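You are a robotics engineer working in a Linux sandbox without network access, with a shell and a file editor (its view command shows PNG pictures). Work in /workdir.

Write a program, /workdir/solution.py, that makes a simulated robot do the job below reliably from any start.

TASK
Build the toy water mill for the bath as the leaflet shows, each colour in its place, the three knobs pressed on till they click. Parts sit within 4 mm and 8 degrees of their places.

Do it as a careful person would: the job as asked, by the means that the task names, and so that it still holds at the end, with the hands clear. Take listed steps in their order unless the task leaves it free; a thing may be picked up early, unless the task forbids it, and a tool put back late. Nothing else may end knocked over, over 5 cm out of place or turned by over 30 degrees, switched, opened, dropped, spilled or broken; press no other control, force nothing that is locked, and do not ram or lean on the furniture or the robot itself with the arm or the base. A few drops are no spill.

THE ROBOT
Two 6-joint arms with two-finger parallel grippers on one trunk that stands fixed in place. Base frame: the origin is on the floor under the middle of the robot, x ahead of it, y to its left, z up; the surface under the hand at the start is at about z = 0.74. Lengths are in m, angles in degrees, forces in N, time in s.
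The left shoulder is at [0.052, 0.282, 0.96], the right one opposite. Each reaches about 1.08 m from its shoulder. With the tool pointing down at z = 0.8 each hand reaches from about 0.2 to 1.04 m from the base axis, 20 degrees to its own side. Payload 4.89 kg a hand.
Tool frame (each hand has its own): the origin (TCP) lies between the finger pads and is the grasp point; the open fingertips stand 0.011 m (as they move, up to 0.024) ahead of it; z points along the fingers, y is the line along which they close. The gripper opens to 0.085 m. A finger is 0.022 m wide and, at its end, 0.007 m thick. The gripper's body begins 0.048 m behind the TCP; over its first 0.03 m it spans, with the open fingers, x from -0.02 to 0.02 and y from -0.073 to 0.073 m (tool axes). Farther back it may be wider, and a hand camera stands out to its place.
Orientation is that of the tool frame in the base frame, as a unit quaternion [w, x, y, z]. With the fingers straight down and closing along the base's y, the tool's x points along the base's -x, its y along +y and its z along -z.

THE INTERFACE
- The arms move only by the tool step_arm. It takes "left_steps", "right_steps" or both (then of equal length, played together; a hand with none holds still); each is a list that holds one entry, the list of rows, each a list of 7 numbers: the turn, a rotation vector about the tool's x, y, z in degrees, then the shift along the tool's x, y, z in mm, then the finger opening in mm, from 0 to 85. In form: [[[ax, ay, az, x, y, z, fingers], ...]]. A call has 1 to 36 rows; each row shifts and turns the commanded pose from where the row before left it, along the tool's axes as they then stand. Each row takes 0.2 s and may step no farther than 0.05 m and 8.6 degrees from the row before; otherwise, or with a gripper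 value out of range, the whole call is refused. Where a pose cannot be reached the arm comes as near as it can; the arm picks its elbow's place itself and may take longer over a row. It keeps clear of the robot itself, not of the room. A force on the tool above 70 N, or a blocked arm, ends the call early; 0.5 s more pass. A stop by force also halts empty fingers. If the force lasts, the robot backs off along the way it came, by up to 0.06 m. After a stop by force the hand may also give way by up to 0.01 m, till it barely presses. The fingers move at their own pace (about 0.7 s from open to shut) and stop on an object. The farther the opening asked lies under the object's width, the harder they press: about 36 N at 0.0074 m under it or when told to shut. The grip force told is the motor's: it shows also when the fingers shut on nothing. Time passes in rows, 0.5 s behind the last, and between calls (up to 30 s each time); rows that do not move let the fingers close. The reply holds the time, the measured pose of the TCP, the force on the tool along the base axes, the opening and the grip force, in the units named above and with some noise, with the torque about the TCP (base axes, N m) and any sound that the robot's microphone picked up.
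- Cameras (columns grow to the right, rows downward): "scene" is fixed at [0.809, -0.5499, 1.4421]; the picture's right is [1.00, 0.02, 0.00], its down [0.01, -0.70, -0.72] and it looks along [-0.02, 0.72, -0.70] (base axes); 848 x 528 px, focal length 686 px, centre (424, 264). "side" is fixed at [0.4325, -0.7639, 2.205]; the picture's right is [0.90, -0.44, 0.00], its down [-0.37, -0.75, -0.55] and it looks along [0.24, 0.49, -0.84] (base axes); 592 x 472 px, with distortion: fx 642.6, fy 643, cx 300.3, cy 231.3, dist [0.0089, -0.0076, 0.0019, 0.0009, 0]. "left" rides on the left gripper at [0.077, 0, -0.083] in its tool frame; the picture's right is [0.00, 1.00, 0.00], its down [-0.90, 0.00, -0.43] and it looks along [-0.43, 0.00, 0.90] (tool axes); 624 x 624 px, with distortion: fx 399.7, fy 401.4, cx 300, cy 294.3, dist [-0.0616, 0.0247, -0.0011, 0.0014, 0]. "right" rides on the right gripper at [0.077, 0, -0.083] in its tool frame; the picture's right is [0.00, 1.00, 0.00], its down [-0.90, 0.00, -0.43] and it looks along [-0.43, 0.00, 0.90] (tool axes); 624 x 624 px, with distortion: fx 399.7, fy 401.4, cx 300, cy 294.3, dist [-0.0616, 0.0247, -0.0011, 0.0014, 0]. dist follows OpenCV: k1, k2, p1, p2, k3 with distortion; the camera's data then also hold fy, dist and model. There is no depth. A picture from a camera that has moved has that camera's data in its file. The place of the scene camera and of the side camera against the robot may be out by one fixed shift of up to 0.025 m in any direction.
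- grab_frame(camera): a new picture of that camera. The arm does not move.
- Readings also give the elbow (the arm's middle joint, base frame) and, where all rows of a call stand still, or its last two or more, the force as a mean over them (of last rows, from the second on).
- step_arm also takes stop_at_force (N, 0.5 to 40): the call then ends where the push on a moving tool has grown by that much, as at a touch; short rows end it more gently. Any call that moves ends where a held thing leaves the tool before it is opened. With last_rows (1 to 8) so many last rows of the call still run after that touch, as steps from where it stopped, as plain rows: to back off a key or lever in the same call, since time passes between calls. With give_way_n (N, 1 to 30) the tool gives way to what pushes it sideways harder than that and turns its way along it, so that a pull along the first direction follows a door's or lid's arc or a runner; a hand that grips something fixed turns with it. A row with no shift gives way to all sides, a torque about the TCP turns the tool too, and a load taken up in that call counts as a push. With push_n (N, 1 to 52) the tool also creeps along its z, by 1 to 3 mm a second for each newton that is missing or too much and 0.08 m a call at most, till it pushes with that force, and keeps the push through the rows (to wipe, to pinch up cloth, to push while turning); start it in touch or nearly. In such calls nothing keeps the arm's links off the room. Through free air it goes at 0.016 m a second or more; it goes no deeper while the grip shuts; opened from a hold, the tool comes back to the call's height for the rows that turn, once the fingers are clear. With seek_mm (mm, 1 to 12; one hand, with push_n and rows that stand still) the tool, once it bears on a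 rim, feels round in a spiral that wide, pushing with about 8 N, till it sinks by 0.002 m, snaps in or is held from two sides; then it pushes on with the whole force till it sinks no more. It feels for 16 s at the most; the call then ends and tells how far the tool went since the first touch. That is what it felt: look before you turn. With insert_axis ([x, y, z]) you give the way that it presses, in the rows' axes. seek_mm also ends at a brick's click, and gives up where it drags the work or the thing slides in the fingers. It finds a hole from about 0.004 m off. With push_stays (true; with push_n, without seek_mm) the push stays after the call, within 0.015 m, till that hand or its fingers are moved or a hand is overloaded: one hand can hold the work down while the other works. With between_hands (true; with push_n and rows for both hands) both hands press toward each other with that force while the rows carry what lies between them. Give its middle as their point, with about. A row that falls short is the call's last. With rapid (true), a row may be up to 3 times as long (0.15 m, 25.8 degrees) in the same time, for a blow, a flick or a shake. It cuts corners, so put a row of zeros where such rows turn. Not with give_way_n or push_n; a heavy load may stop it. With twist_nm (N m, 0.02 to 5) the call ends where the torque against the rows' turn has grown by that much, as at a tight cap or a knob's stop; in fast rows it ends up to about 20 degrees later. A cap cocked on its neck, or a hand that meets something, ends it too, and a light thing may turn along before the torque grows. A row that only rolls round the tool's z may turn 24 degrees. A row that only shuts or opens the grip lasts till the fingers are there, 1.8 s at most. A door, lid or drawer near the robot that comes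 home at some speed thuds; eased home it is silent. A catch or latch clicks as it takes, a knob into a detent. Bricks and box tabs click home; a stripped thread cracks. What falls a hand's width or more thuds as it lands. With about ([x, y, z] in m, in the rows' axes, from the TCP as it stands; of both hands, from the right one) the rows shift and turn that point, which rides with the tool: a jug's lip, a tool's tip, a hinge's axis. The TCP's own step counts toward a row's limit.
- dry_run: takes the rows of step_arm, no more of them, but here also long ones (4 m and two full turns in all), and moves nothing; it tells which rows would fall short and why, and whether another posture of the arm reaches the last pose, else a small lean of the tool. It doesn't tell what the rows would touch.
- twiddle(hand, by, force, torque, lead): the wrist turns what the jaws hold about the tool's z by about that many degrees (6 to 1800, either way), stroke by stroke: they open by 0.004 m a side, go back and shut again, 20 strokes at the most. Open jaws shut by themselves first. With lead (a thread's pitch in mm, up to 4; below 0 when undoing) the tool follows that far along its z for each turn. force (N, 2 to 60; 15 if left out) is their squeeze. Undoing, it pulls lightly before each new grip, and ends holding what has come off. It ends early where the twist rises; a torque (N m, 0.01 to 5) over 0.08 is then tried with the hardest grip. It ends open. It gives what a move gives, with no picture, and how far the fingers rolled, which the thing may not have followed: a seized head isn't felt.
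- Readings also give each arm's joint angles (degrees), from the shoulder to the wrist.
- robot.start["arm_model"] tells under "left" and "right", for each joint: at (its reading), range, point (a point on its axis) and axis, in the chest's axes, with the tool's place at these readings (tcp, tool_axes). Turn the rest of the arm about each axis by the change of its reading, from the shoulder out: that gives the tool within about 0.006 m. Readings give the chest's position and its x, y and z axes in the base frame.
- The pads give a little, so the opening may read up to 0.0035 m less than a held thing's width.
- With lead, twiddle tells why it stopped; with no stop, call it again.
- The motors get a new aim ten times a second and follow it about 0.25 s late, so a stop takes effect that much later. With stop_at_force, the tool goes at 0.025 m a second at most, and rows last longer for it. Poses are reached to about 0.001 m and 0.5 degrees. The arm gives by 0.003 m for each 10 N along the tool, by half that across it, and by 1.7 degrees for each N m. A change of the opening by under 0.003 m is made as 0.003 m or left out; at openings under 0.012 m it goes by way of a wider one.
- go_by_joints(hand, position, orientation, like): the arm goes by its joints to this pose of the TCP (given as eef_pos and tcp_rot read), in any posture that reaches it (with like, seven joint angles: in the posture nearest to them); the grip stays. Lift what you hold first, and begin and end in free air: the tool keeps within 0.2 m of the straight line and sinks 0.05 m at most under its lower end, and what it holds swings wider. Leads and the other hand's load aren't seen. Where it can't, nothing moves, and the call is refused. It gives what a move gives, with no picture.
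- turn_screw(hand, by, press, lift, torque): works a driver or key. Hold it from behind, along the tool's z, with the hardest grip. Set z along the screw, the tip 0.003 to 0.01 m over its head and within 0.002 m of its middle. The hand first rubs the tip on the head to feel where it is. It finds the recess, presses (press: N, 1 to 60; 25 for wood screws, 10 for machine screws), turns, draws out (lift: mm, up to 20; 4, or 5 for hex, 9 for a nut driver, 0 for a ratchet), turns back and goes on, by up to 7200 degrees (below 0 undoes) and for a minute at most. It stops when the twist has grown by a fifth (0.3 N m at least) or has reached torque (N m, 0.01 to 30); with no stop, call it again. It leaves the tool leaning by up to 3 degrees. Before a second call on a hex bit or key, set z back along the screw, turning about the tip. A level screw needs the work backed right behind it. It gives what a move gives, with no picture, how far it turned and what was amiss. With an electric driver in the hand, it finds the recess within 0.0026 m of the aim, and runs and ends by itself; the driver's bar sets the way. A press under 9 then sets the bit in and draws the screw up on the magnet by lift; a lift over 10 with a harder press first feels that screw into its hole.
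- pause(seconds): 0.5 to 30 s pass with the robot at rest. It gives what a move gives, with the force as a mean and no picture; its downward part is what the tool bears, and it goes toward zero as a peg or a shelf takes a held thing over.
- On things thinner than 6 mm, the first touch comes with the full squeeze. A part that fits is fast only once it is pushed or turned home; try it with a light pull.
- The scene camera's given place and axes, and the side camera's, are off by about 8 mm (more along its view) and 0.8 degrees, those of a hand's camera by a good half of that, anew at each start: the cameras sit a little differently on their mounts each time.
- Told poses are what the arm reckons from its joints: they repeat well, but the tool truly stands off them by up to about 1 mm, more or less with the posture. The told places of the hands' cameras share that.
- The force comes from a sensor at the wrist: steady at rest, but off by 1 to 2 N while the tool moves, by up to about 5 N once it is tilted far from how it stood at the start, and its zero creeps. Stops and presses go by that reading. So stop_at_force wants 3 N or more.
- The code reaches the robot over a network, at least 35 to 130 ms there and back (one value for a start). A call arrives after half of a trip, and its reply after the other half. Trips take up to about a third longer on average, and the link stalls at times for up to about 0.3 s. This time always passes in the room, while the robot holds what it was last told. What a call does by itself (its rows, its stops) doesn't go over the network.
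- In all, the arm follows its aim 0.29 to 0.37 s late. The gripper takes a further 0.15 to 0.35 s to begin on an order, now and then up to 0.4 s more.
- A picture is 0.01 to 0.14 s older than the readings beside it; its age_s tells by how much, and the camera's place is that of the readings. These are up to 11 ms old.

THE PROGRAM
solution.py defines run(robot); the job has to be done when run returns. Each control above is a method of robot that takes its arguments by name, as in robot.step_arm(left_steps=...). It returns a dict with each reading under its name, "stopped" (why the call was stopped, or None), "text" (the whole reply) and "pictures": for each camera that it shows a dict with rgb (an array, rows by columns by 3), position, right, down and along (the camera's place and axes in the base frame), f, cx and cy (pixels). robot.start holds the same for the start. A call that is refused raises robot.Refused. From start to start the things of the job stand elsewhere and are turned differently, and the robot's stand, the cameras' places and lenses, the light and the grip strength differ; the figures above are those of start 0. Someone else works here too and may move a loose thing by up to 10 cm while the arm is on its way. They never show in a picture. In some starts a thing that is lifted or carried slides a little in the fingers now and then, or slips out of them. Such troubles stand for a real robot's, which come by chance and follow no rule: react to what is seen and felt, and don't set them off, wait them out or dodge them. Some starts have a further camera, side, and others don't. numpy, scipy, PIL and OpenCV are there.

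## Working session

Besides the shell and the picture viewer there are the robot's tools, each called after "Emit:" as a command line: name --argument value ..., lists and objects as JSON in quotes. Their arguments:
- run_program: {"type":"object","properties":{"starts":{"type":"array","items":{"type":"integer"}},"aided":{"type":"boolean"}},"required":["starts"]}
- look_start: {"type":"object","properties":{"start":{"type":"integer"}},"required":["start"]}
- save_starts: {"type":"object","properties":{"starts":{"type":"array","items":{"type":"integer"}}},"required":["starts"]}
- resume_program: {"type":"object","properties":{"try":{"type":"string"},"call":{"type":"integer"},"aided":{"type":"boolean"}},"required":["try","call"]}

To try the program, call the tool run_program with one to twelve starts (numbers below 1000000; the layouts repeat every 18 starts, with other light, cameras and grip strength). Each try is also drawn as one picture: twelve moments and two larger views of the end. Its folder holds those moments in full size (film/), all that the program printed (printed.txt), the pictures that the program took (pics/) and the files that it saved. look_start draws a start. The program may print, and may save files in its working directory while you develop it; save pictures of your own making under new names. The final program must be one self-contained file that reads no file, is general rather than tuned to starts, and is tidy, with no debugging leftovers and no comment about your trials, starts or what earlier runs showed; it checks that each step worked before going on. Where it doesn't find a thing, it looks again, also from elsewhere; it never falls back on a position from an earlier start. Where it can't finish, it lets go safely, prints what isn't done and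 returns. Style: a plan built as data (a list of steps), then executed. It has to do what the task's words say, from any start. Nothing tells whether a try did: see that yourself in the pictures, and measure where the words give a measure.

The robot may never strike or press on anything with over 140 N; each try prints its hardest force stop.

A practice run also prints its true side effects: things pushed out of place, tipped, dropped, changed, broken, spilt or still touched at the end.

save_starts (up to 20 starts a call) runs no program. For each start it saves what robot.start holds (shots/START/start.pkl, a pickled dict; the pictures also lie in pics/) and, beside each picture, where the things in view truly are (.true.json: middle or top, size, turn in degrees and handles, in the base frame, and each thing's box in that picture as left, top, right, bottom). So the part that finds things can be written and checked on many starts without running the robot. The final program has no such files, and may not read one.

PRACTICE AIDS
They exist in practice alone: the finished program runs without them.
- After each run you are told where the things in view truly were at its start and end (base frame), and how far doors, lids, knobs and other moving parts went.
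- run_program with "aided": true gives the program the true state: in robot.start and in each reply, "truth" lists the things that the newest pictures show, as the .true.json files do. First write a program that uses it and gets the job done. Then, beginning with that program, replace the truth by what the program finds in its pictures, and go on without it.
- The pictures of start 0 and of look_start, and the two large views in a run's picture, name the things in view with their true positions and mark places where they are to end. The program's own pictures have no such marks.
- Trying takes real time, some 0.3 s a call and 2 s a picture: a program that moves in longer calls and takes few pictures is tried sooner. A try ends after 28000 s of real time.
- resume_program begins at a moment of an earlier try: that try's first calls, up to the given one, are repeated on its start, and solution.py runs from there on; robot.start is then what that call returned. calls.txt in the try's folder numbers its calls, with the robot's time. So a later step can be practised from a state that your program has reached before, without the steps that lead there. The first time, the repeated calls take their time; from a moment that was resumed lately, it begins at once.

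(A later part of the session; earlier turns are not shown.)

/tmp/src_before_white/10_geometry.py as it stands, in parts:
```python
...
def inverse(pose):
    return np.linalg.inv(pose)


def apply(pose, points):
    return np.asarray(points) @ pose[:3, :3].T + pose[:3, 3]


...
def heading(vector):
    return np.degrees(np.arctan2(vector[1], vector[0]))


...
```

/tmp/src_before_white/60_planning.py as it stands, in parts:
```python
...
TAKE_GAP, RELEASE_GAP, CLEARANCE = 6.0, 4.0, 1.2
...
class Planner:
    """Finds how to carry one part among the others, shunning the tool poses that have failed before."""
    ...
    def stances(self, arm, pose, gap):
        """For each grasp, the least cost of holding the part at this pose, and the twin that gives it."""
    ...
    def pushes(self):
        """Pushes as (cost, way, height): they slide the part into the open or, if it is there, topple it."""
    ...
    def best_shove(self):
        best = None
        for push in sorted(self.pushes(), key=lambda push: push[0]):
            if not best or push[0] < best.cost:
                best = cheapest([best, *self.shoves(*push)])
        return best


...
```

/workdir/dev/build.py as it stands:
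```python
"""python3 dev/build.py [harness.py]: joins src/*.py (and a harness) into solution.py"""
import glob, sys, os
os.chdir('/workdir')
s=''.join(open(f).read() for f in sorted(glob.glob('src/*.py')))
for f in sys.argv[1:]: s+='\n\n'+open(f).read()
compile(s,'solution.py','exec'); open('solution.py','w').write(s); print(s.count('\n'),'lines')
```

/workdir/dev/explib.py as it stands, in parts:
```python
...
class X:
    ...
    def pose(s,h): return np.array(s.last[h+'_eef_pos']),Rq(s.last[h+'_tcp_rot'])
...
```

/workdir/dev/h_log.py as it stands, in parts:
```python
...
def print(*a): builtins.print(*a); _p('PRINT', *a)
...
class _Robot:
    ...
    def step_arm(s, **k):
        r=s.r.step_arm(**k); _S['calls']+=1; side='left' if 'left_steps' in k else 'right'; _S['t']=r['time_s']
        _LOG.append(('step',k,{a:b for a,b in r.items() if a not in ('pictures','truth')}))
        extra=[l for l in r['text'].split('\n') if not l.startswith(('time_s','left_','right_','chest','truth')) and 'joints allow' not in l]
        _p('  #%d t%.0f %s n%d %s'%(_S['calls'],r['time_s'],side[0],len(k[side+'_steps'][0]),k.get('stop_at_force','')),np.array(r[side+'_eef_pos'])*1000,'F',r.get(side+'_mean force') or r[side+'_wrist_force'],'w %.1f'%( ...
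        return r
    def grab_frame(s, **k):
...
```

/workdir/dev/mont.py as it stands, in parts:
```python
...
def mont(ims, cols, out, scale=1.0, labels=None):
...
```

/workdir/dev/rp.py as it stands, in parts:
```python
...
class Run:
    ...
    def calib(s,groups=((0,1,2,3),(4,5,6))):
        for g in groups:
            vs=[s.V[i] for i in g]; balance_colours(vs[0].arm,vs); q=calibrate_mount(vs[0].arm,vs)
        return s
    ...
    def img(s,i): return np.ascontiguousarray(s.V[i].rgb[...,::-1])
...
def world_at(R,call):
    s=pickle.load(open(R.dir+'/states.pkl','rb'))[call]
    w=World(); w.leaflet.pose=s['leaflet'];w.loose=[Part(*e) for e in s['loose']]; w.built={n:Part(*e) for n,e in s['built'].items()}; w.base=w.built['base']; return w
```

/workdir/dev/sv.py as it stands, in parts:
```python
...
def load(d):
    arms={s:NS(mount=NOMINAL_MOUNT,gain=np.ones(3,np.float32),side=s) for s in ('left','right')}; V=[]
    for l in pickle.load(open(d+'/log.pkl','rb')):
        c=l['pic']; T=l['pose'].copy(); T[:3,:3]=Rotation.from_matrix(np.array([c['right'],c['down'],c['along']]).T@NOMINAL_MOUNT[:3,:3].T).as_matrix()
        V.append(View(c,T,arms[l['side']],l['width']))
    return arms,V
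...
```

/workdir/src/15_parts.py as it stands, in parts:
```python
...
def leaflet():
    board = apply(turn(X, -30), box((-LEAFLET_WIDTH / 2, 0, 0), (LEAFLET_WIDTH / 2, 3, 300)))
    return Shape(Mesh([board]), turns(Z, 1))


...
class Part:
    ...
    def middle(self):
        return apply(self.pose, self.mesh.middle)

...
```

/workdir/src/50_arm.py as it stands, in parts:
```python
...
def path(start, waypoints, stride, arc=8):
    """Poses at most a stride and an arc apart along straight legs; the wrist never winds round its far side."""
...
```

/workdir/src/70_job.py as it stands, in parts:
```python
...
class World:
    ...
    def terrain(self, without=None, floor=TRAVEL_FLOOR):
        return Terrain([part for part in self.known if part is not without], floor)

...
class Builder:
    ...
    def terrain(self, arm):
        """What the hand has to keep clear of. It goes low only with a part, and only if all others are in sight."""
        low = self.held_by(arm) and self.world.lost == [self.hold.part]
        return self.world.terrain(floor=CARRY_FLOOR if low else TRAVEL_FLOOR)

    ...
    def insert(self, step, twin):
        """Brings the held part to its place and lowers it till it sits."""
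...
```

```bash
cd /workdir && n=$(grep -n "PERFORM left green pillar" runs/017_start36/out.txt | head -1 | cut -d: -f1); sed -n "$((n)),$((n+72))p" runs/017_start36/out.txt | cut -c1-190; cd dev; cat > /tmp/v.py <<'EOF'
import sys; sys.path.insert(0,'/workdir/dev')
from rp import *
R=Run('017_start36')
mont([R.img(k) for k in range(68,80)],4,'/workdir/view/a.png',0.7)
EOF
python3 /tmp/v.py
```

```text
PERFORM left green pillar call 206 real 483
TAKE green pillar left cost 4.1 w 22 bite 16 30/-1>30/75 real 484
  #207 t474 l n9  [850.5  47.9 915.7] F [-0.04, 0.24, -0.62] w 0.0  g-p [0.2 0.1 0. ]
  #208 t476 l n8  [936.  -30.4 884.3] F [0.34, 0.52, -0.81] w 34.0  g-p [ 0.2  0.4 -0.6]
  #209 LOOK left pic 66
    fit green pillar v1 121/121 cov 0.91 at [940.3 -30.2 786.6] d [-0.05 -0.22  0.06  0.04  0.01  3.42] 
  #210 t481 l n6 6 [936.3 -30.  806.6] F [0.5, 0.65, -0.37] w 34.0  g-p [-0.1 -0.4  0.6]
  #211 LOOK left pic 67
    fit green pillar v1 114/131 cov 0.62 at [940.7 -30.1 786.7] d [ 0.42  0.09  0.16  0.06 -0.    0.18] 
  #212 t482 l n1  [936.3 -30.  806.8] F [0.57, 0.74, -0.28] w 21.1 
INSERT  real 493
  #213 t485 l n9  [936.4 -29.8 839.1] F [0.47, 0.27, -1.25] w 21.1  g-p [-0.2 -0.6  0.5]
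  #214 t489 l n19  [849.2 242.4 979.9] F [1.48, 1.25, 0.48] w 21.1  g-p [ 0.1 -0.1 -0. ]
  #215 LOOK left pic 68
    held green pillar 89/96 d [ 0.05  0.24 -0.2  -0.14 -0.22 -0.01] 
    fit base v1 39/40 cov 0.00 at [852.2 146.9 768. ] d [ 0.4  -0.13  0.03  0.   -0.01 -0.07] 
    fit orange pillar v1 13/13 cov 0.00 at [851.2 246.9 803.3] d [ 0.06  0.36  0.01 -0.02  0.    0.  ] 
  #216 t492 l n5 6 [850.2 242.4 928.9] F [1.03, 1.19, 0.39] w 21.1  g-p [-0.3 -0.1  0. ]
  #217 LOOK left pic 69
    held green pillar 68/76 d [-0.04 -0.2   0.01 -0.43  0.16 -0.01] 
    fit base v1 52/53 cov 0.00 at [852.1 146.8 768. ] d [-0.18 -0.08  0.04  0.01 -0.    0.04] 
    fit orange pillar v2 13/13 cov 0.00 at [851.2 246.9 803.3] d [ 0.23  0.07  0.01 -0.    0.01  0.  ] 
  #218 t494 l n4  [849.2 242.5 922.4] F [0.91, 1.08, 0.51] w 21.1  g-p [ 0.7 -0.2  0.5]
  #219 t498 l n17 5 [849.7 242.2 902.9] F [0.46, 1.47, 6.01] w 21.1 stopped in row 17 (left hand): TOUCH g-p [ 0.2  0.1 -2.3]
RELEASE  real 514
  #220 t500 l n1  [849.8 242.2 902.9] F [0.99, 0.85, 0.92] w 29.3 
  #221 t502 l n9  [849.6 242.2 975.1] F [0.76, 1.33, 0.67] w 29.3  g-p [0.3 0.1 0.4]
  #222 LOOK left pic 70
    fit base v1 38/39 cov 0.00 at [852.1 146.8 768. ] d [ 0.08 -0.03  0.03  0.   -0.    0.04] 
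    check left green pillar True v1 95/96 cov 0.87 off [-0.27 -0.3   0.35] 
PERFORM middle green pillar call 222 real 518
TAKE green pillar left cost 1.8 w 22 bite 12 23/-15>22/-45 real 520
  #223 t508 l n18  [879.5 -66.  883.4] F [0.39, -0.01, -0.64] w 33.1  g-p [0.3 0.1 0.4]
  #224 LOOK left pic 71
    fit green pillar v1 112/112 cov 0.96 at [884.2 -67.  786.5] d [-0.17  0.22  0.01  0.02 -0.01  1.43] 
  #225 t512 l n5 6 [879.5 -65.8 811.3] F [0.24, 0.57, -0.15] w 33.1  g-p [ 0.1 -0.   0. ]
  #226 LOOK left pic 72
    fit green pillar v1 118/129 cov 0.79 at [884.7 -67.3 786.3] d [ 0.53 -0.31 -0.17  0.04 -0.03  0.39] 
  #227 t514 l n1  [879.5 -65.8 811.4] F [0.31, 0.58, -0.07] w 21.6 
INSERT  real 527
  #228 t516 l n9  [880.1 -66.1 833.3] F [-0.6, 0.57, -0.9] w 21.6  g-p [-0.5  0.3  0.2]
  #229 t520 l n17  [848.6 151.5 967.6] F [-0.18, -0.14, -1.16] w 21.6  g-p [-0.4 -0.   0.1]
  #230 LOOK left pic 73
    held green pillar 75/94 d [ 0.04 -0.06 -0.12 -0.19  0.03  0.02] 
    fit base v1 83/86 cov 0.96 at [852.2 146.9 768. ] d [ 0.02  0.15 -0.01  0.   -0.   -0.02] 
    fit orange pillar v1 24/24 cov 0.49 at [851.8 147.6 803.3] d [-0.32 -0.28 -0.   -0.02 -0.04  0.  ] 
  #231 t523 l n4 6 [847.8 151.4 933.9] F [0.27, 0.0, -0.81] w 21.6  g-p [-0.  -0.1 -0. ]
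  #232 LOOK left pic 74
    held green pillar 64/89 d [ 0.07 -0.13 -0.1  -0.08  0.03  0.03] 
    fit base v1 89/90 cov 0.95 at [852.1 146.9 768. ] d [-0.01  0.01  0.01 -0.   -0.01  0.  ] 
    fit orange pillar v2 45/46 cov 0.50 at [851.8 147.5 803.3] d [ 0.03 -0.07  0.   -0.07 -0.04  0.  ] 
  #233 t525 l n4  [847.8 151.3 928.2] F [-0.29, 0.13, -0.64] w 21.6  g-p [-0.1  0.1 -0.2]
  #234 t529 l n17 5 [847.6 151.5 907.5] F [0.88, -0.32, 3.76] w 21.6  g-p [ 0.1 -0.1 -1.8]
RELEASE  real 550
  #235 t530 l n1  [847.6 151.5 907.5] F [0.16, 0.44, -0.3] w 29.5 
  #236 t533 l n9  [847.7 151.6 974.7] F [0.01, 0.69, -0.35] w 29.5  g-p [-0.  -0.2  0.4]
  #237 LOOK left pic 75
    fit base v1 81/81 cov 0.97 at [852.2 147.2 768. ] d [ 0.07  0.28 -0.02  0.   -0.   -0.01] 
    check middle green pillar True v1 84/93 cov 0.76 off [-0.   -0.38  0.45] 
PERFORM short bridge call 237 real 555
TAKE short bridge left cost 2.9 w 50 bite 2.5 -0/-89>-0/-89 real 555
  #238 t538 l n18  [ 675.1 -111.9  875.5] F [-0.06, 0.64, 0.08] w 62.4  g-p [ 0.3 -0.5  1.1]
  #239 LOOK left pic 76
    fit short bridge v1 211/233 cov 0.97 at [ 675.7 -112.6  743.9] d [ 0.36 -0.21 -0.09  0.01 -0.    0.04] 
  #240 t543 l n7 6 [ 675.3 -112.8  762.2] F [0.1, 0.44, 0.78] w 62.4  g-p [0.4 0.2 0.5]
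  #241 LOOK left pic 77
    fit short bridge v1 211/274 cov 0.96 at [ 675.4 -113.8  743.5] d [-0.39 -1.19 -0.55  0.05 -0.   -0.  ] 
  #242 t545 l n1  [ 675.2 -112.8  762.4] F [-0.03, 0.48, 1.0] w 49.9 
INSERT  real 563
  #243 t547 l n9  [ 675.2 -112.5  784.6] F [0.43, 0.44, -0.45] w 49.9  g-p [ 0.5 -0.1  0.5]
  #244 t552 l n23  [851.6 198.6 971. ] F [0.16, 0.64, -0.19] w 49.9  g-p [-0.3 -0.3  1.2]
  #245 LOOK left pic 78
    held short bridge 217/224 d [-0.02  0.72  0.19 -0.04 -0.05  0.12] 
```

View /workdir/view/a.png

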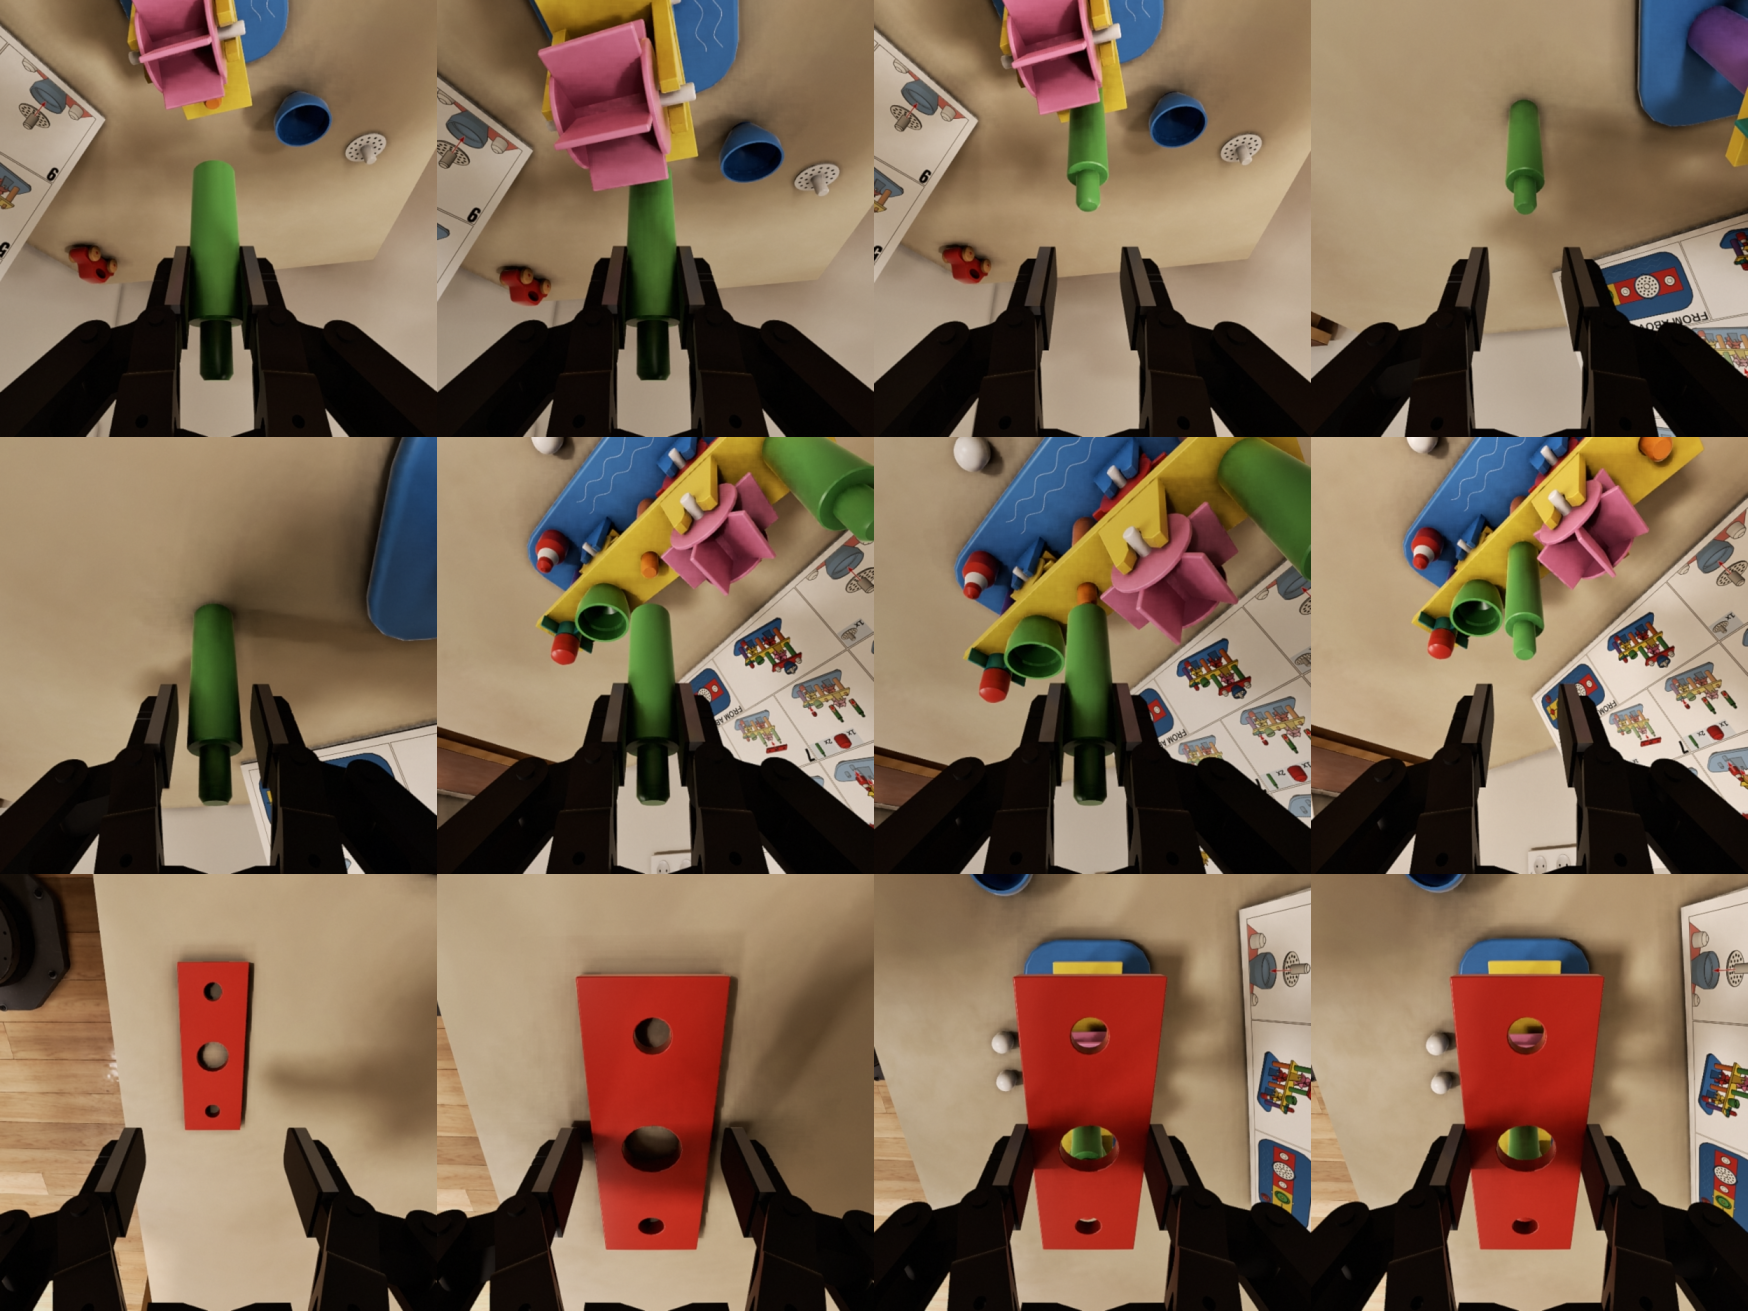

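```bash
cd /workdir && n=$(grep -n "check left green pillar False" runs/017_start36/out.txt | head -1 | cut -d: -f1); sed -n "$((n)),$((n+260))p" runs/017_start36/out.txt | grep -v "LOOK\|^  #.*g-p\|fit [a-fh-r]\|check.*True" | cut -c1-190 | head -70; cd dev; cat > /tmp/v.py <<'EOF'
import sys; sys.path.insert(0,'/workdir/dev')
from rp import *
R=Run('017_start36')
mont([R.img(k) for k in (80,83,85,86,87,88,89,91)],4,'/workdir/view/a.png',0.7)
EOF
python3 /tmp/v.py; cat ../src/20_hand.py
```

```text
    check left green pillar False v7 4/171 cov 0.00 off [ 0.11 -0.65  0.35] 
INSPECT  real 641
  #295 t662 l n33  [873.2 280.  993.3] F [0.0, -0.7, -0.1] w 85.2 
    check left green pillar False v3 3/155 cov 0.00 off [ 0.11 -0.65  0.35] 
    fit sieve v7 44/44 cov 0.99 at [690.6 439.4 753.1] d [-0.15 -0.07  0.06 -0.   -0.    4.79] 
    fit white knob v7 129/144 cov 0.99 at [755.7 128.8 750.6] d [ 0.04  0.05  0.21 -0.   -0.   -4.57] 
TRACK_DOWN  real 659
    find white knob ('84/105', array([904.9, 429.5, 750.5]), array([ 0.99,  0.16, -0.  ]), '') 7.8s
INSPECT  real 667
  #302 t688 l n33  [926.1 459.7 871.7] F [-0.3, 0.0, 0.1] w 85.2 
    find white knob ('86/137', array([902.4, 429.6, 751.6]), array([ 0.66,  0.75, -0.01]), '') 3.5s
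    fit white knob v3 63/134 cov 0.78 at [902.  430.7 750.3] d [-0.44  1.12 -1.33  1.47  3.14  4.59] 
    fit white knob v3 81/137 cov 0.79 at [904.8 430.9 749.2] d [ 2.35  1.25 -2.46  3.44 -0.64 -0.4 ] 
    fit white knob v3 76/138 cov 0.81 at [905.3 430.3 754.1] d [ 2.83  0.71  2.47 -0.97  0.39  0.92] 
    fit white knob v3 55/139 cov 0.84 at [903.  431.5 751.8] d [ 0.55  1.86  0.18 -1.72  1.43  9.01] 
    fit white knob v3 71/134 cov 0.84 at [902.6 431.  751.3] d [ 0.19  1.41 -0.36  6.6   0.42 -6.14] 
    fit white knob v3 75/136 cov 0.86 at [901.9 430.9 751.8] d [ -0.48   1.32   0.16   1.84   0.96 -23.93] 
    fit white knob v3 69/134 cov 0.84 at [902.3 430.8 751.9] d [-0.11  1.2   0.29  0.68 -2.72 -3.58] 
    fit white knob v3 73/133 cov 0.82 at [902.  430.4 751.5] d [-0.39  0.75 -0.06 -3.24  1.39 18.84] 
    fit white knob v3 80/134 cov 0.81 at [902.4 429.8 752. ] d [  0.01   0.15   0.38   0.89  -1.   -10.64] 
    fit white knob v3 61/141 cov 0.82 at [903.9 428.3 752.4] d [  1.49  -1.33   0.81   4.72   2.72 -18.08] 
TRACK_DOWN  real 686
    find green pillar ('287/288', array([838.6, 380.5, 750.9]), array([ 0.99,  0.16, -0.  ]), '') 5.2s
INSPECT  real 692
  #309 t718 l n33  [859.9 412.5 875.2] F [-1.0, -0.3, 0.3] w 85.2 
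    find green pillar ('322/341', array([838.6, 380.1, 751.3]), array([ 0.99,  0.16, -0.  ]), '') 3.0s
TRACK_DOWN  real 711
    find short bridge ('519/528', array([851.6, 203.8, 902.2]), array([-0.29,  0.01,  0.96]), '') 5.1s
INSPECT  real 716
  #316 t746 l n33  [ 872.6  237.1 1012.7] F [-0.9, 0.0, -0.4] w 85.2 
    find short bridge ('599/619', array([851.4, 203.7, 902.2]), array([-0.29,  0.02,  0.96]), '') 4.8s
PERFORM left green pillar call 318 real 737
TAKE green pillar left cost 10.4 w 22 bite 5.5 -0/-39>0/-36 real 740
    fit green pillar v1 115/118 cov 0.96 at [838.6 380.  750.5] d [ 0.03 -0.13 -0.14  0.    0.    0.11] 
    fit green pillar v1 100/124 cov 0.87 at [838.5 379.5 750.6] d [-0.08 -0.45 -0.02  0.01  0.01 -0.09] 
  #323 t767 l n1  [851.  373.9 769.5] F [-0.16, 0.38, 0.35] w 22.1 
PUT_DOWN  real 750
  #325 t777 l n33  [ 671.9 -129.   792.4] F [-0.2, 1.2, 0.3] w 22.1 
    held green pillar 90/95 d [-0.03 -0.02 -0.02 -0.01 -0.03  0.1 ] 
RELEASE  real 764
  #330 t784 l n1  [ 669.8 -134.4  769.5] F [0.43, 0.27, 0.55] w 29.5 
TAKE green pillar right cost 16.0 w 22 bite 0 -37/-36>52/15 real 769
    fit green pillar v1 116/119 cov 0.94 at [ 661.1 -122.9  750.6] d [ 1.08  2.1  -0.08 -0.   -0.    0.04] 
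    fit green pillar v1 123/132 cov 0.89 at [ 661.1 -123.2  750.4] d [ 0.01 -0.32 -0.24 -0.01 -0.01 -0.03] 
  #337 t807 r n1  [ 682.8 -141.   770.3] F [-1.85, -0.15, 0.69] w 21.6 
PUT_DOWN  real 781
    held green pillar 106/106 d [ 0.26 -0.1  -0.22 -0.34 -0.27  0.  ] 
RELEASE  real 791
  #343 t820 r n1  [ 746.  -145.2  815. ] F [-0.78, -0.2, -1.52] w 29.5 
TAKE green pillar left cost 7.7 w 22 bite 0 15/-30>15/-90 real 794
    fit green pillar v1 99/100 cov 0.96 at [ 765.1 -140.1  786.4] d [ 0.06 -0.07 -0.07  0.05 -0.05  2.05] 
    fit green pillar v1 128/128 cov 0.92 at [ 765.  -140.3  786.6] d [-0.1  -0.27  0.09  0.03 -0.02  0.22] 
  #350 t841 l n1  [ 759.5 -136.7  823.8] F [-0.12, 0.14, -0.04] w 21.6 
INSERT  real 805
    held green pillar 93/103 d [-0.23 -0.11  0.04 -0.67  0.49  0.04] 
    held green pillar 103/104 d [ 0.04  0.21  0.04 -0.19  0.06  0.03] 
    held green pillar 97/104 d [ 0.01  0.21  0.06 -0.16 -0.    0.03] 
    held green pillar 84/101 d [-0.04  1.37  0.02  1.83 -0.04  0.03] 
  #367 t880 l n33 5 [853.8 253.4 936.7] F [-0.4, 0.7, -0.3] w 21.6 
    held green pillar 85/103 d [0.04 0.23 0.27 0.4  0.   0.03] 
  #373 t895 l n33 5 [850.5 252.6 936.7] F [-0.2, 0.1, -0.5] w 21.6 
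RELEASE  real 882
  #375 t900 l n1  [851.3 252.2 917.7] F [-0.67, -0.05, 1.12] w 29.5 
PERFORM short bridge call 377 real 887
TAKE short bridge left cost 2.7 w 50 bite 12 9/-88>-8/-90 real 887
    fit short bridge v1 15/234 cov 0.05 at [850.3 200.2 902.3] d [-1.13 -3.56  0.16 -0.    0.    1.18] 
PRINT Trouble: the short bridge isn't where it was
SURVEY  real 889
    check middle green pillar False v7 17/271 cov 0.17 off [-0.67  0.81  2.67] 
INSPECT  real 909


# ---------------------------------------------------------------------------------------------
# The hand, in its tool frame.
# ---------------------------------------------------------------------------------------------

DOWN = turn(Y, 180)
NOMINAL_MOUNT = shift(76.9, 0, -83) @ turn(Y, -25.51) @ turn(Z, 90)
PAD_LENGTH, PAD_HALF_WIDTH, PAD_THICKNESS = 37.5, 11.0, 7.5
PALM, BODY = ((-11, -18, -70), (11, 18, -47)), ((-24, -40, -100), (24, 40, -58))
REAR = [((-62, -45, -175), (42, 45, -78)), ((20, -22, -120), (100, 22, -64)), ((-55, -55, -300), (55, 55, -175))]
# Edges that the hand's camera sees against the table: two ends, and the direction that leads outward.
# A finger's edges are measured from the middle of its pad's tip.
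FINGER_EDGES = [((-11, 0, -35), (-11, 0, -7), -Y), ((-7, 0.13, 0), (5, 0.13, 0), -Y),
                ((9.12, 1, -1.2), (9.12, 5, -1.2), X), ((7, 13.3, -12), (7, 13.3, -30), Y)]
PALM_EDGES = [((8.93, 9, -48), (8.93, 14.5, -48), X), ((8.05, 6.5, -48), (5.35, 1.5, -48), X - Y / 2)]


def tip_reach(opening):
    """How far the fingertips stand ahead of the TCP: they swing on links as they close."""
    return np.sqrt(57.5 ** 2 - (opening / 2 - 5.7) ** 2) - 33.0


def finger_boxes(opening):
    """One finger (the one at +y) as boxes: pad, its holder, and the links."""
    inner, tip = opening / 2, tip_reach(opening)
    return [((-PAD_HALF_WIDTH, inner, tip - PAD_LENGTH), (PAD_HALF_WIDTH, inner + PAD_THICKNESS, tip)),
            ((-8, inner + 7, tip - 40), (8, inner + 14, tip - 8)),
            ((-20, inner + 1, tip - 58), (20, inner + 15, tip - 37)),
            ((-14, inner + 7, tip - 58), (14, inner + 32, tip - 40)),
            ((-20, 6 + inner * 0.3, -85), (20, 54 + inner * 0.45, tip - 56))]


def mirrored(low, high):
    return (low[0], -high[1], low[2]), (high[0], -low[1], high[2])


@lru_cache(maxsize=None)
def hand_meshes(opening):
    """What of the hand can hide things from its camera."""
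    pad, *links = finger_boxes(opening)
    finger = [pad] + [(np.subtract(low, 1), np.add(high, 1)) for low, high in links]
    return [Mesh([box(*corners) for corners in finger]), Mesh([box(*mirrored(*corners)) for corners in finger]),
            Mesh([box(*PALM), box(*BODY)])]


@lru_cache(maxsize=None)
def hand_points(opening):
    """Points on the hand that can meet something from above, densest at the fingertips."""
    pad, holder, *links = finger_boxes(opening)
    fingers = [(pad, 4), (holder, 7)] + [(link, 10) for link in links]
    boxes = fingers + [(mirrored(*corners), spacing) for corners, spacing in fingers]
    boxes += [(PALM, 7), (BODY, 12)] + [(corners, 18) for corners in REAR]
    points = []
    for (low, high), spacing in boxes:
        axes = [np.linspace(a, b, int(np.ceil((b - a) / spacing)) + 1) for a, b in zip(low, high)]
        grid = np.stack(np.meshgrid(*axes), -1).reshape(-1, 3)
        points.append(grid[np.isclose(grid[:, 2], high[2]) | np.isclose(grid[:, 0], low[0])
                           | np.isclose(grid[:, 0], high[0])])
    return np.vstack(points)


def hand_edges(opening):
    """Points on the edges of the hand that its camera sees, and the directions that lead outward."""
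    tip = np.array([0, opening / 2, tip_reach(opening)])
    lines = [(np.linspace(a, b, 12) + tip, out) for a, b, out in FINGER_EDGES]
    lines += [(np.linspace(a, b, 12), out) for a, b, out in PALM_EDGES if opening > 35]
    points, out = np.vstack([line for line, _ in lines]), np.repeat([out for _, out in lines], 12, axis=0)
    along = np.repeat([line[-1] - line[0] for line, _ in lines], 12, axis=0)
    across = unit(np.cross(along, points - NOMINAL_MOUNT[:3, 3]))
    across *= np.sign(np.sum(across * out, 1))[:, None]
    return np.vstack([points, points * [1, -1, 1]]), np.vstack([across, across * [1, -1, 1]])
```

View /workdir/view/a.png

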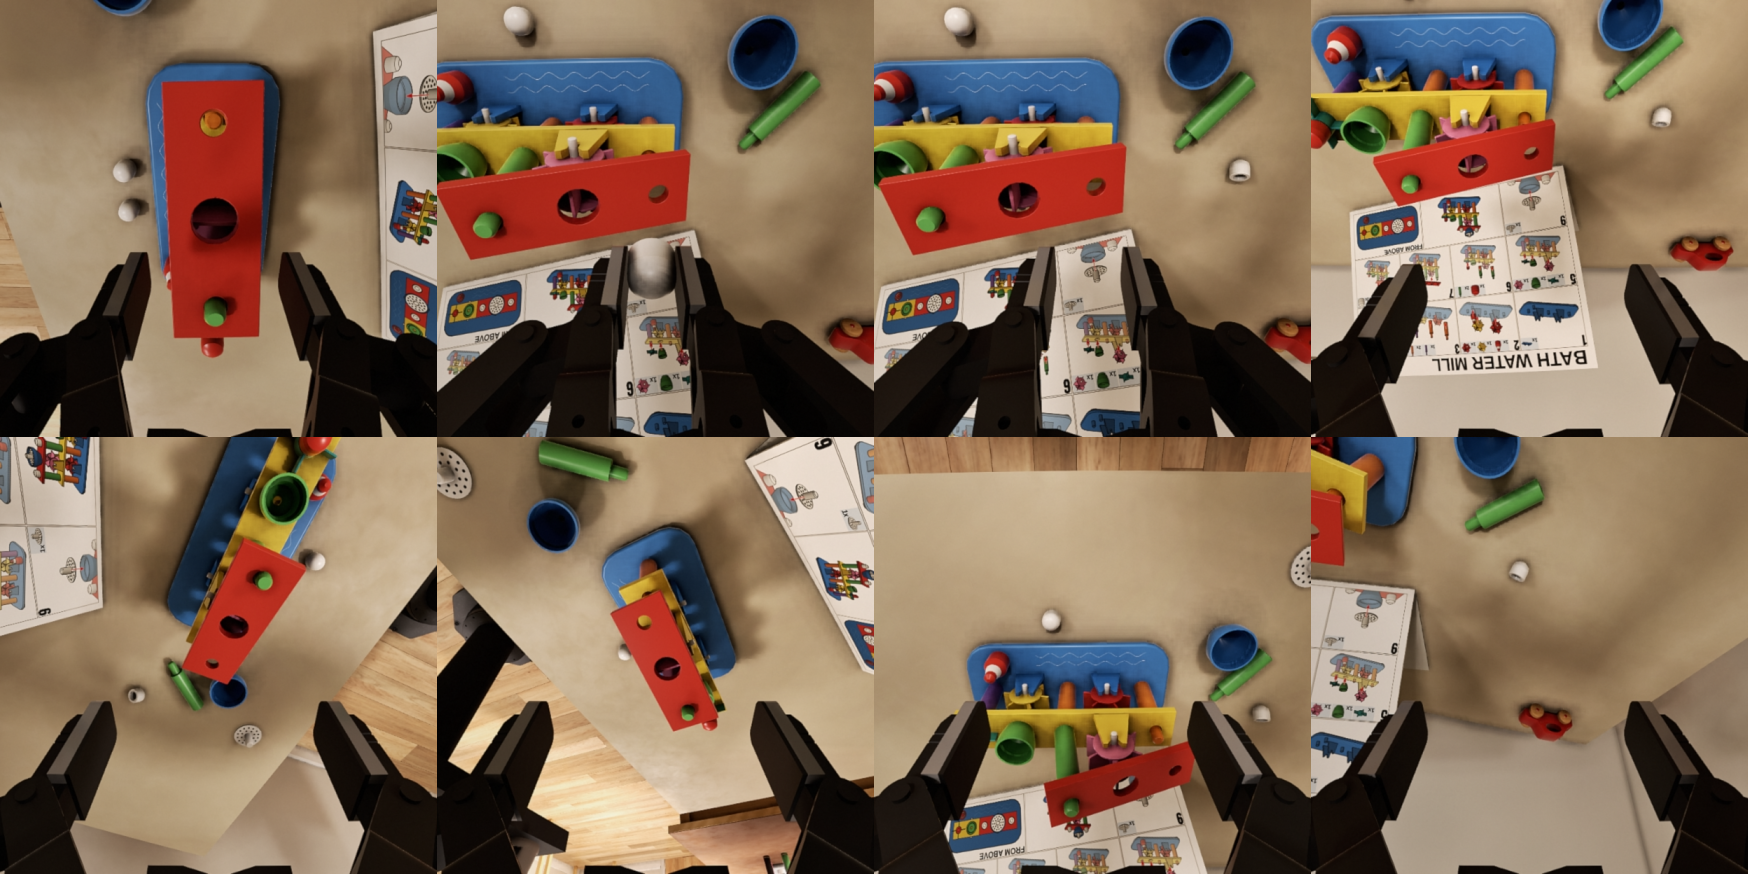

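```bash
cd /workdir && sed -n 228,240p runs/017_start36/calls.txt | cut -c1-260; cat > solution.py <<'EOF'
import numpy as np, pickle
def show(robot,tag):
    r=robot.grab_frame(camera='scene'); t=r['truth']; t=t['things'] if isinstance(t,dict) else t
    print(tag,[(x['centre'],x['tilt']) for x in t if 'green mill' in x['name']])
def run(robot):
    start,log=pickle.load(open('/workdir/runs/017_start36/log.pkl','rb'))
    show(robot,'begin')
    for i in range(232,236):
        kind,k,r=log[i]
        if kind!='step': continue
        rows=k['left_steps'][0]
        for j in range(0,len(rows),5):
            q=robot.step_arm(**{**k,'left_steps':[rows[j:j+5]]})
            show(robot,'%d.%d %s %s'%(i+1,j,q['left_eef_pos'],q['left_wrist_force']))
EOF
```

```text
228 516.3 s step_arm
229 520.4 s step_arm
230 520.4 s grab_frame
231 523.0 s step_arm
232 523.1 s grab_frame
233 524.8 s step_arm
234 528.8 s step_arm
235 530.5 s step_arm
236 533.0 s step_arm
237 533.0 s grab_frame
238 537.7 s step_arm
239 537.7 s grab_frame
240 543.4 s step_arm
```

Emit:
resume_program --try "017_start36" --call 232 --aided true

```text
start 36: the program ran to its end; ended at 536 s after 17 calls; force stops 0; side effects: none; picture: runs/018_start36/film.png
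truly, at the start (base frame, m): water mill base middle [0.853, 0.146, 0.768], turned -90.0 degrees; orange mill pillar middle [0.851, 0.35, 0.789], turned -66.0 degrees; green mill pillar middle [0.94, -0.03, 0.786], turned -74.0 degrees; orange mill pillar middle [0.953, 0.3, 0.789], turned -78.0 degrees; green mill pillar middle [0.884, -0.067, 0.786], turned -88.0 degrees; purple mill pillar middle [0.932, 0.388, 0.794], turned -98.0 degrees; red paddle wheel middle [0.799, 0.481, 0.766], turned -112.0 degrees; yellow paddle wheel middle [0.665, 0.347, 0.766], turned -59.0 degrees; pink paddle wheel middle [0.93, -0.156, 0.766], turned -97.0 degrees; long mill bridge middle [0.664, 0.147, 0.765], turned -79.0 degrees; short mill bridge middle [0.675, -0.113, 0.744], turned -89.0 degrees; mill spinner middle [0.752, -0.044, 0.747], turned -77.0 degrees; small mill funnel middle [0.769, -0.127, 0.758], turned -69.0 degrees; large mill funnel middle [0.78, 0.344, 0.762], turned -96.0 degrees; mill sieve middle [0.691, 0.439, 0.753], turned -93.0 degrees; toy buoy middle [0.75, 0.068, 0.763], turned -80.0 degrees
truly, at the end (base frame, m): water mill base middle [0.852, 0.147, 0.768], turned -90.0 degrees; orange mill pillar middle [0.852, 0.247, 0.803], turned -133.0 degrees; green mill pillar middle [0.894, 0.371, 0.751], turned 15.0 degrees; orange mill pillar middle [0.852, 0.147, 0.803], turned -151.0 degrees; green mill pillar middle [0.852, 0.147, 0.883], turned -119.0 degrees; purple mill pillar middle [0.853, 0.047, 0.808], turned 175.0 degrees; red paddle wheel middle [0.852, 0.196, 0.788], turned -90.0 degrees; yellow paddle wheel middle [0.852, 0.096, 0.788], turned -90.0 degrees; pink paddle wheel middle [0.853, 0.196, 0.87], turned -90.0 degrees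; long mill bridge middle [0.852, 0.146, 0.853], turned -90.0 degrees; short mill bridge middle [0.675, -0.113, 0.744], turned -89.0 degrees; mill spinner middle [0.853, 0.047, 0.843], turned -89.0 degrees; small mill funnel middle [0.853, 0.096, 0.846], turned -103.0 degrees; large mill funnel middle [0.78, 0.344, 0.762], turned -96.0 degrees; mill sieve middle [0.691, 0.439, 0.753], turned -93.0 degrees; toy buoy middle [0.809, 0.058, 0.778], turned -62.0 degrees
begin [([0.851, 0.247, 0.882], 0), ([0.851, 0.148, 0.909], 0)]
233.0 [0.8477, 0.1515, 0.9279] [-0.5, 0.1, -1.3] [([0.851, 0.247, 0.882], 0), ([0.851, 0.148, 0.903], 0)]
234.0 [0.8479, 0.1512, 0.92] [-0.2, -0.3, -0.6] [([0.851, 0.247, 0.883], 0), ([0.851, 0.148, 0.895], 0)]
234.5 [0.8478, 0.1511, 0.9128] [0.0, -0.6, -0.7] [([0.891, 0.37, 0.751], 90), ([0.851, 0.148, 0.888], 0)]
234.10 [0.8481, 0.1513, 0.9075] [0.2, -0.7, 3.0] [([0.894, 0.371, 0.751], 90), ([0.852, 0.148, 0.883], 0)]
234.15 [0.8481, 0.1513, 0.9075] [0.2, -0.6, 3.2] [([0.894, 0.371, 0.751], 90), ([0.852, 0.148, 0.883], 0)]
235.0 [0.8482, 0.1516, 0.9043] [-0.1, -0.1, -0.5] [([0.894, 0.371, 0.751], 90), ([0.852, 0.147, 0.883], 0)]
236.0 [0.8476, 0.1515, 0.9395] [-0.1, 0.3, -0.6] [([0.894, 0.371, 0.751], 90), ([0.852, 0.147, 0.883], 0)]
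236.5 [0.8475, 0.1516, 0.9743] [0.3, -0.2, -0.9] [([0.894, 0.371, 0.751], 90), ([0.852, 0.147, 0.883], 0)]
```

```bash
cd /workdir && ls runs/018_start36/pics | head -30; cd dev; cat > /tmp/v.py <<'EOF'
import sys,glob; sys.path.insert(0,'/workdir/dev')
from rp import *
F=sorted(glob.glob('../runs/018_start36/pics/*scene.png')); print(F)
ims=[cv2.resize(cv2.imread(f)[20:340,330:650],None,fx=2.5,fy=2.5,interpolation=cv2.INTER_CUBIC) for f in F[-6:-4]]
mont(ims,2,'/workdir/view/a.png',1)
R=Run('017_start36'); v=R.V[74]; T=v.tool.copy(); T[2,3]=915
print(apply(inverse(T),np.array([[851,247,929.],[851,247,910]])))
EOF
python3 /tmp/v.py
```

```text
271_left.json
271_left.png
272_scene.json
272_scene.png
274_scene.json
274_scene.png
276_scene.json
276_scene.png
278_scene.json
278_scene.png
280_scene.json
280_scene.png
282_scene.json
282_scene.png
284_scene.json
284_scene.png
286_scene.json
286_scene.png
288_scene.json
288_scene.png
['../runs/018_start36/pics/272_scene.png', '../runs/018_start36/pics/274_scene.png', '../runs/018_start36/pics/276_scene.png', '../runs/018_start36/pics/278_scene.png', '../runs/018_start36/pics/280_scene.png', '../runs/018_start36/pics/282_scene.png', '../runs/018_start36/pics/284_scene.png', '../runs/018_start36/pics/286_scene.png', '../runs/018_start36/pics/288_scene.png']
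[[ 54.79  70.23 -37.58]
 [ 62.07  70.15 -20.02]]
```

View /workdir/view/a.png

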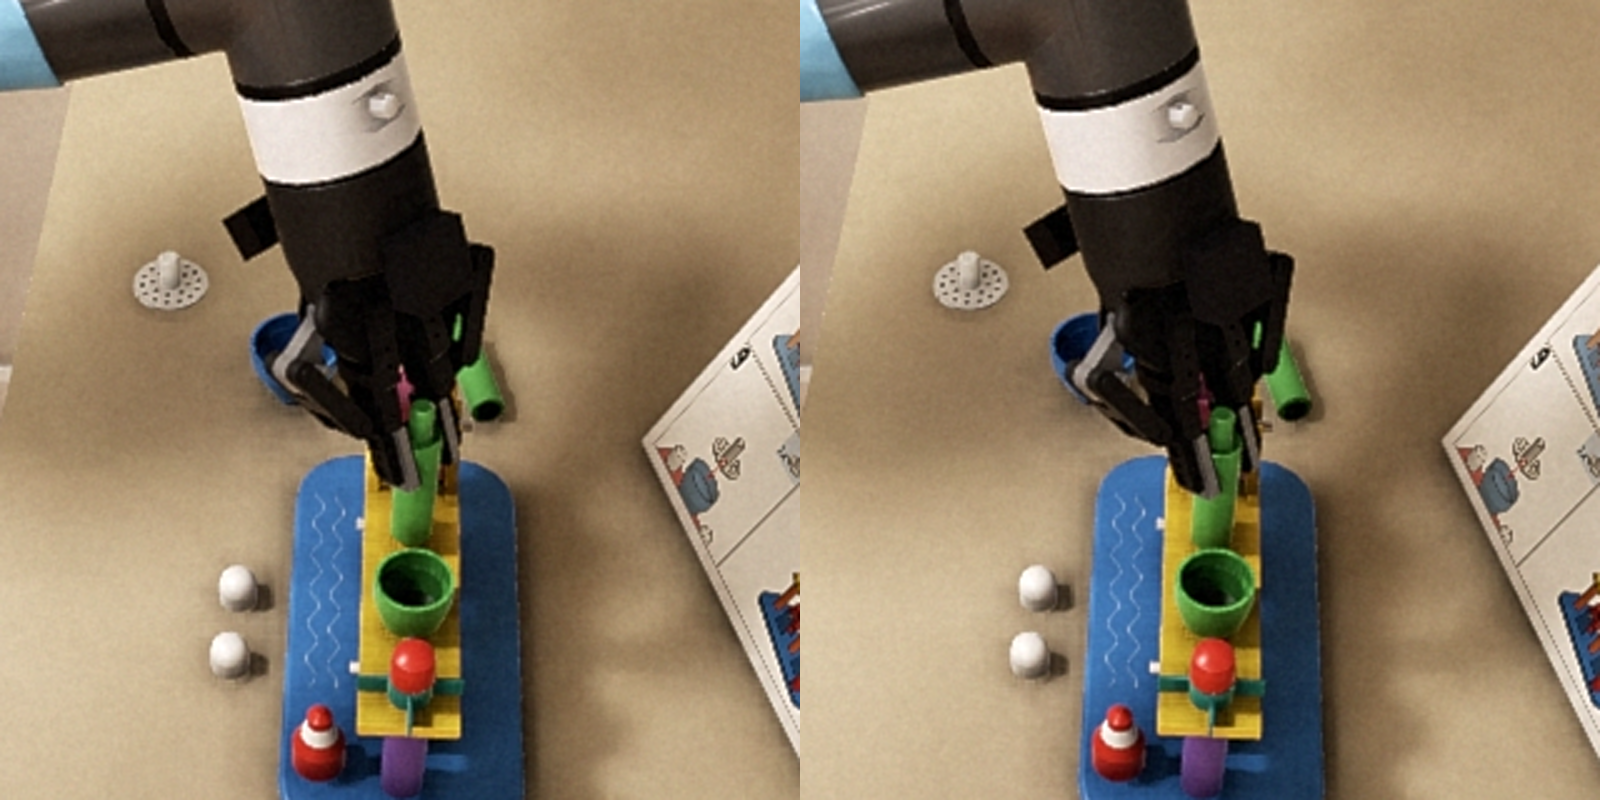

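```bash
cd /workdir && python3 dev/build.py dev/h_log.py; grep -n "^PERFORM" runs/017_start36/out.txt | tail -12; cd dev; cat > /tmp/v.py <<'EOF'
import sys,glob; sys.path.insert(0,'/workdir/dev')
from rp import *
R=Run('017_start36').calib(); st=pickle.load(open(R.dir+'/states.pkl','rb')); c=sorted(st)[-1]; w=world_at(R,c)
p=[q for q in w.loose if q.kind=='green pillar'][0]; print(c,p.middle,p.pose[:3,2],w.leaflet.pose[:3,3],heading(w.leaflet.pose[:,0]))
print([(q.kind,q.middle.round()) for q in w.loose if q.pose is not None])
arms=list(R.arms.values()); pl=Planner(arms,p,w.terrain(p),[])
for a in arms: print(a.side,np.isfinite(pl.stances(a,p.pose,TAKE_GAP)[0]).sum())
print([(round(float(c),1),wy.round(),round(h)) for c,wy,h in pl.pushes()][::4]); print(pl.best_shove())
mont([R.img(k) for k in (-7,-6,-5,-1)],4,'/workdir/view/a.png',0.7)
EOF
python3 /tmp/v.py
```

```text
2203 lines
597:PERFORM left green pillar call 318 real 737
691:PERFORM short bridge call 377 real 887
761:PERFORM middle green pillar call 414 real 971
815:PERFORM middle green pillar call 441 real 1041
864:PERFORM middle green pillar call 463 real 1092
913:PERFORM middle green pillar call 485 real 1146
962:PERFORM middle green pillar call 507 real 1199
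1011:PERFORM middle green pillar call 529 real 1252
1060:PERFORM middle green pillar call 551 real 1302
1109:PERFORM middle green pillar call 573 real 1354
1158:PERFORM middle green pillar call 595 real 1407
1207:PERFORM middle green pillar call 617 real 1461
617 [970.03 135.89 750.67] [-1.   -0.06 -0.  ] [1058.  109.  740.] -73.0
[('large funnel', array([780., 344., 762.])), ('sieve', array([691., 439., 753.])), ('white knob', array([756., 129., 751.])), ('white knob', array([905., 430., 751.])), ('short bridge', array([854., 333., 752.])), ('green pillar', array([970., 136., 751.]))]
left 0
right 0
[(47.1, array([ 0., 60.,  0.]), 742), (44.6, array([ -0., -60.,   0.]), 742), (45.5, array([ 23., -55.,   0.]), 742), (54.8, array([ 42., -42.,   0.]), 742)]
None
```

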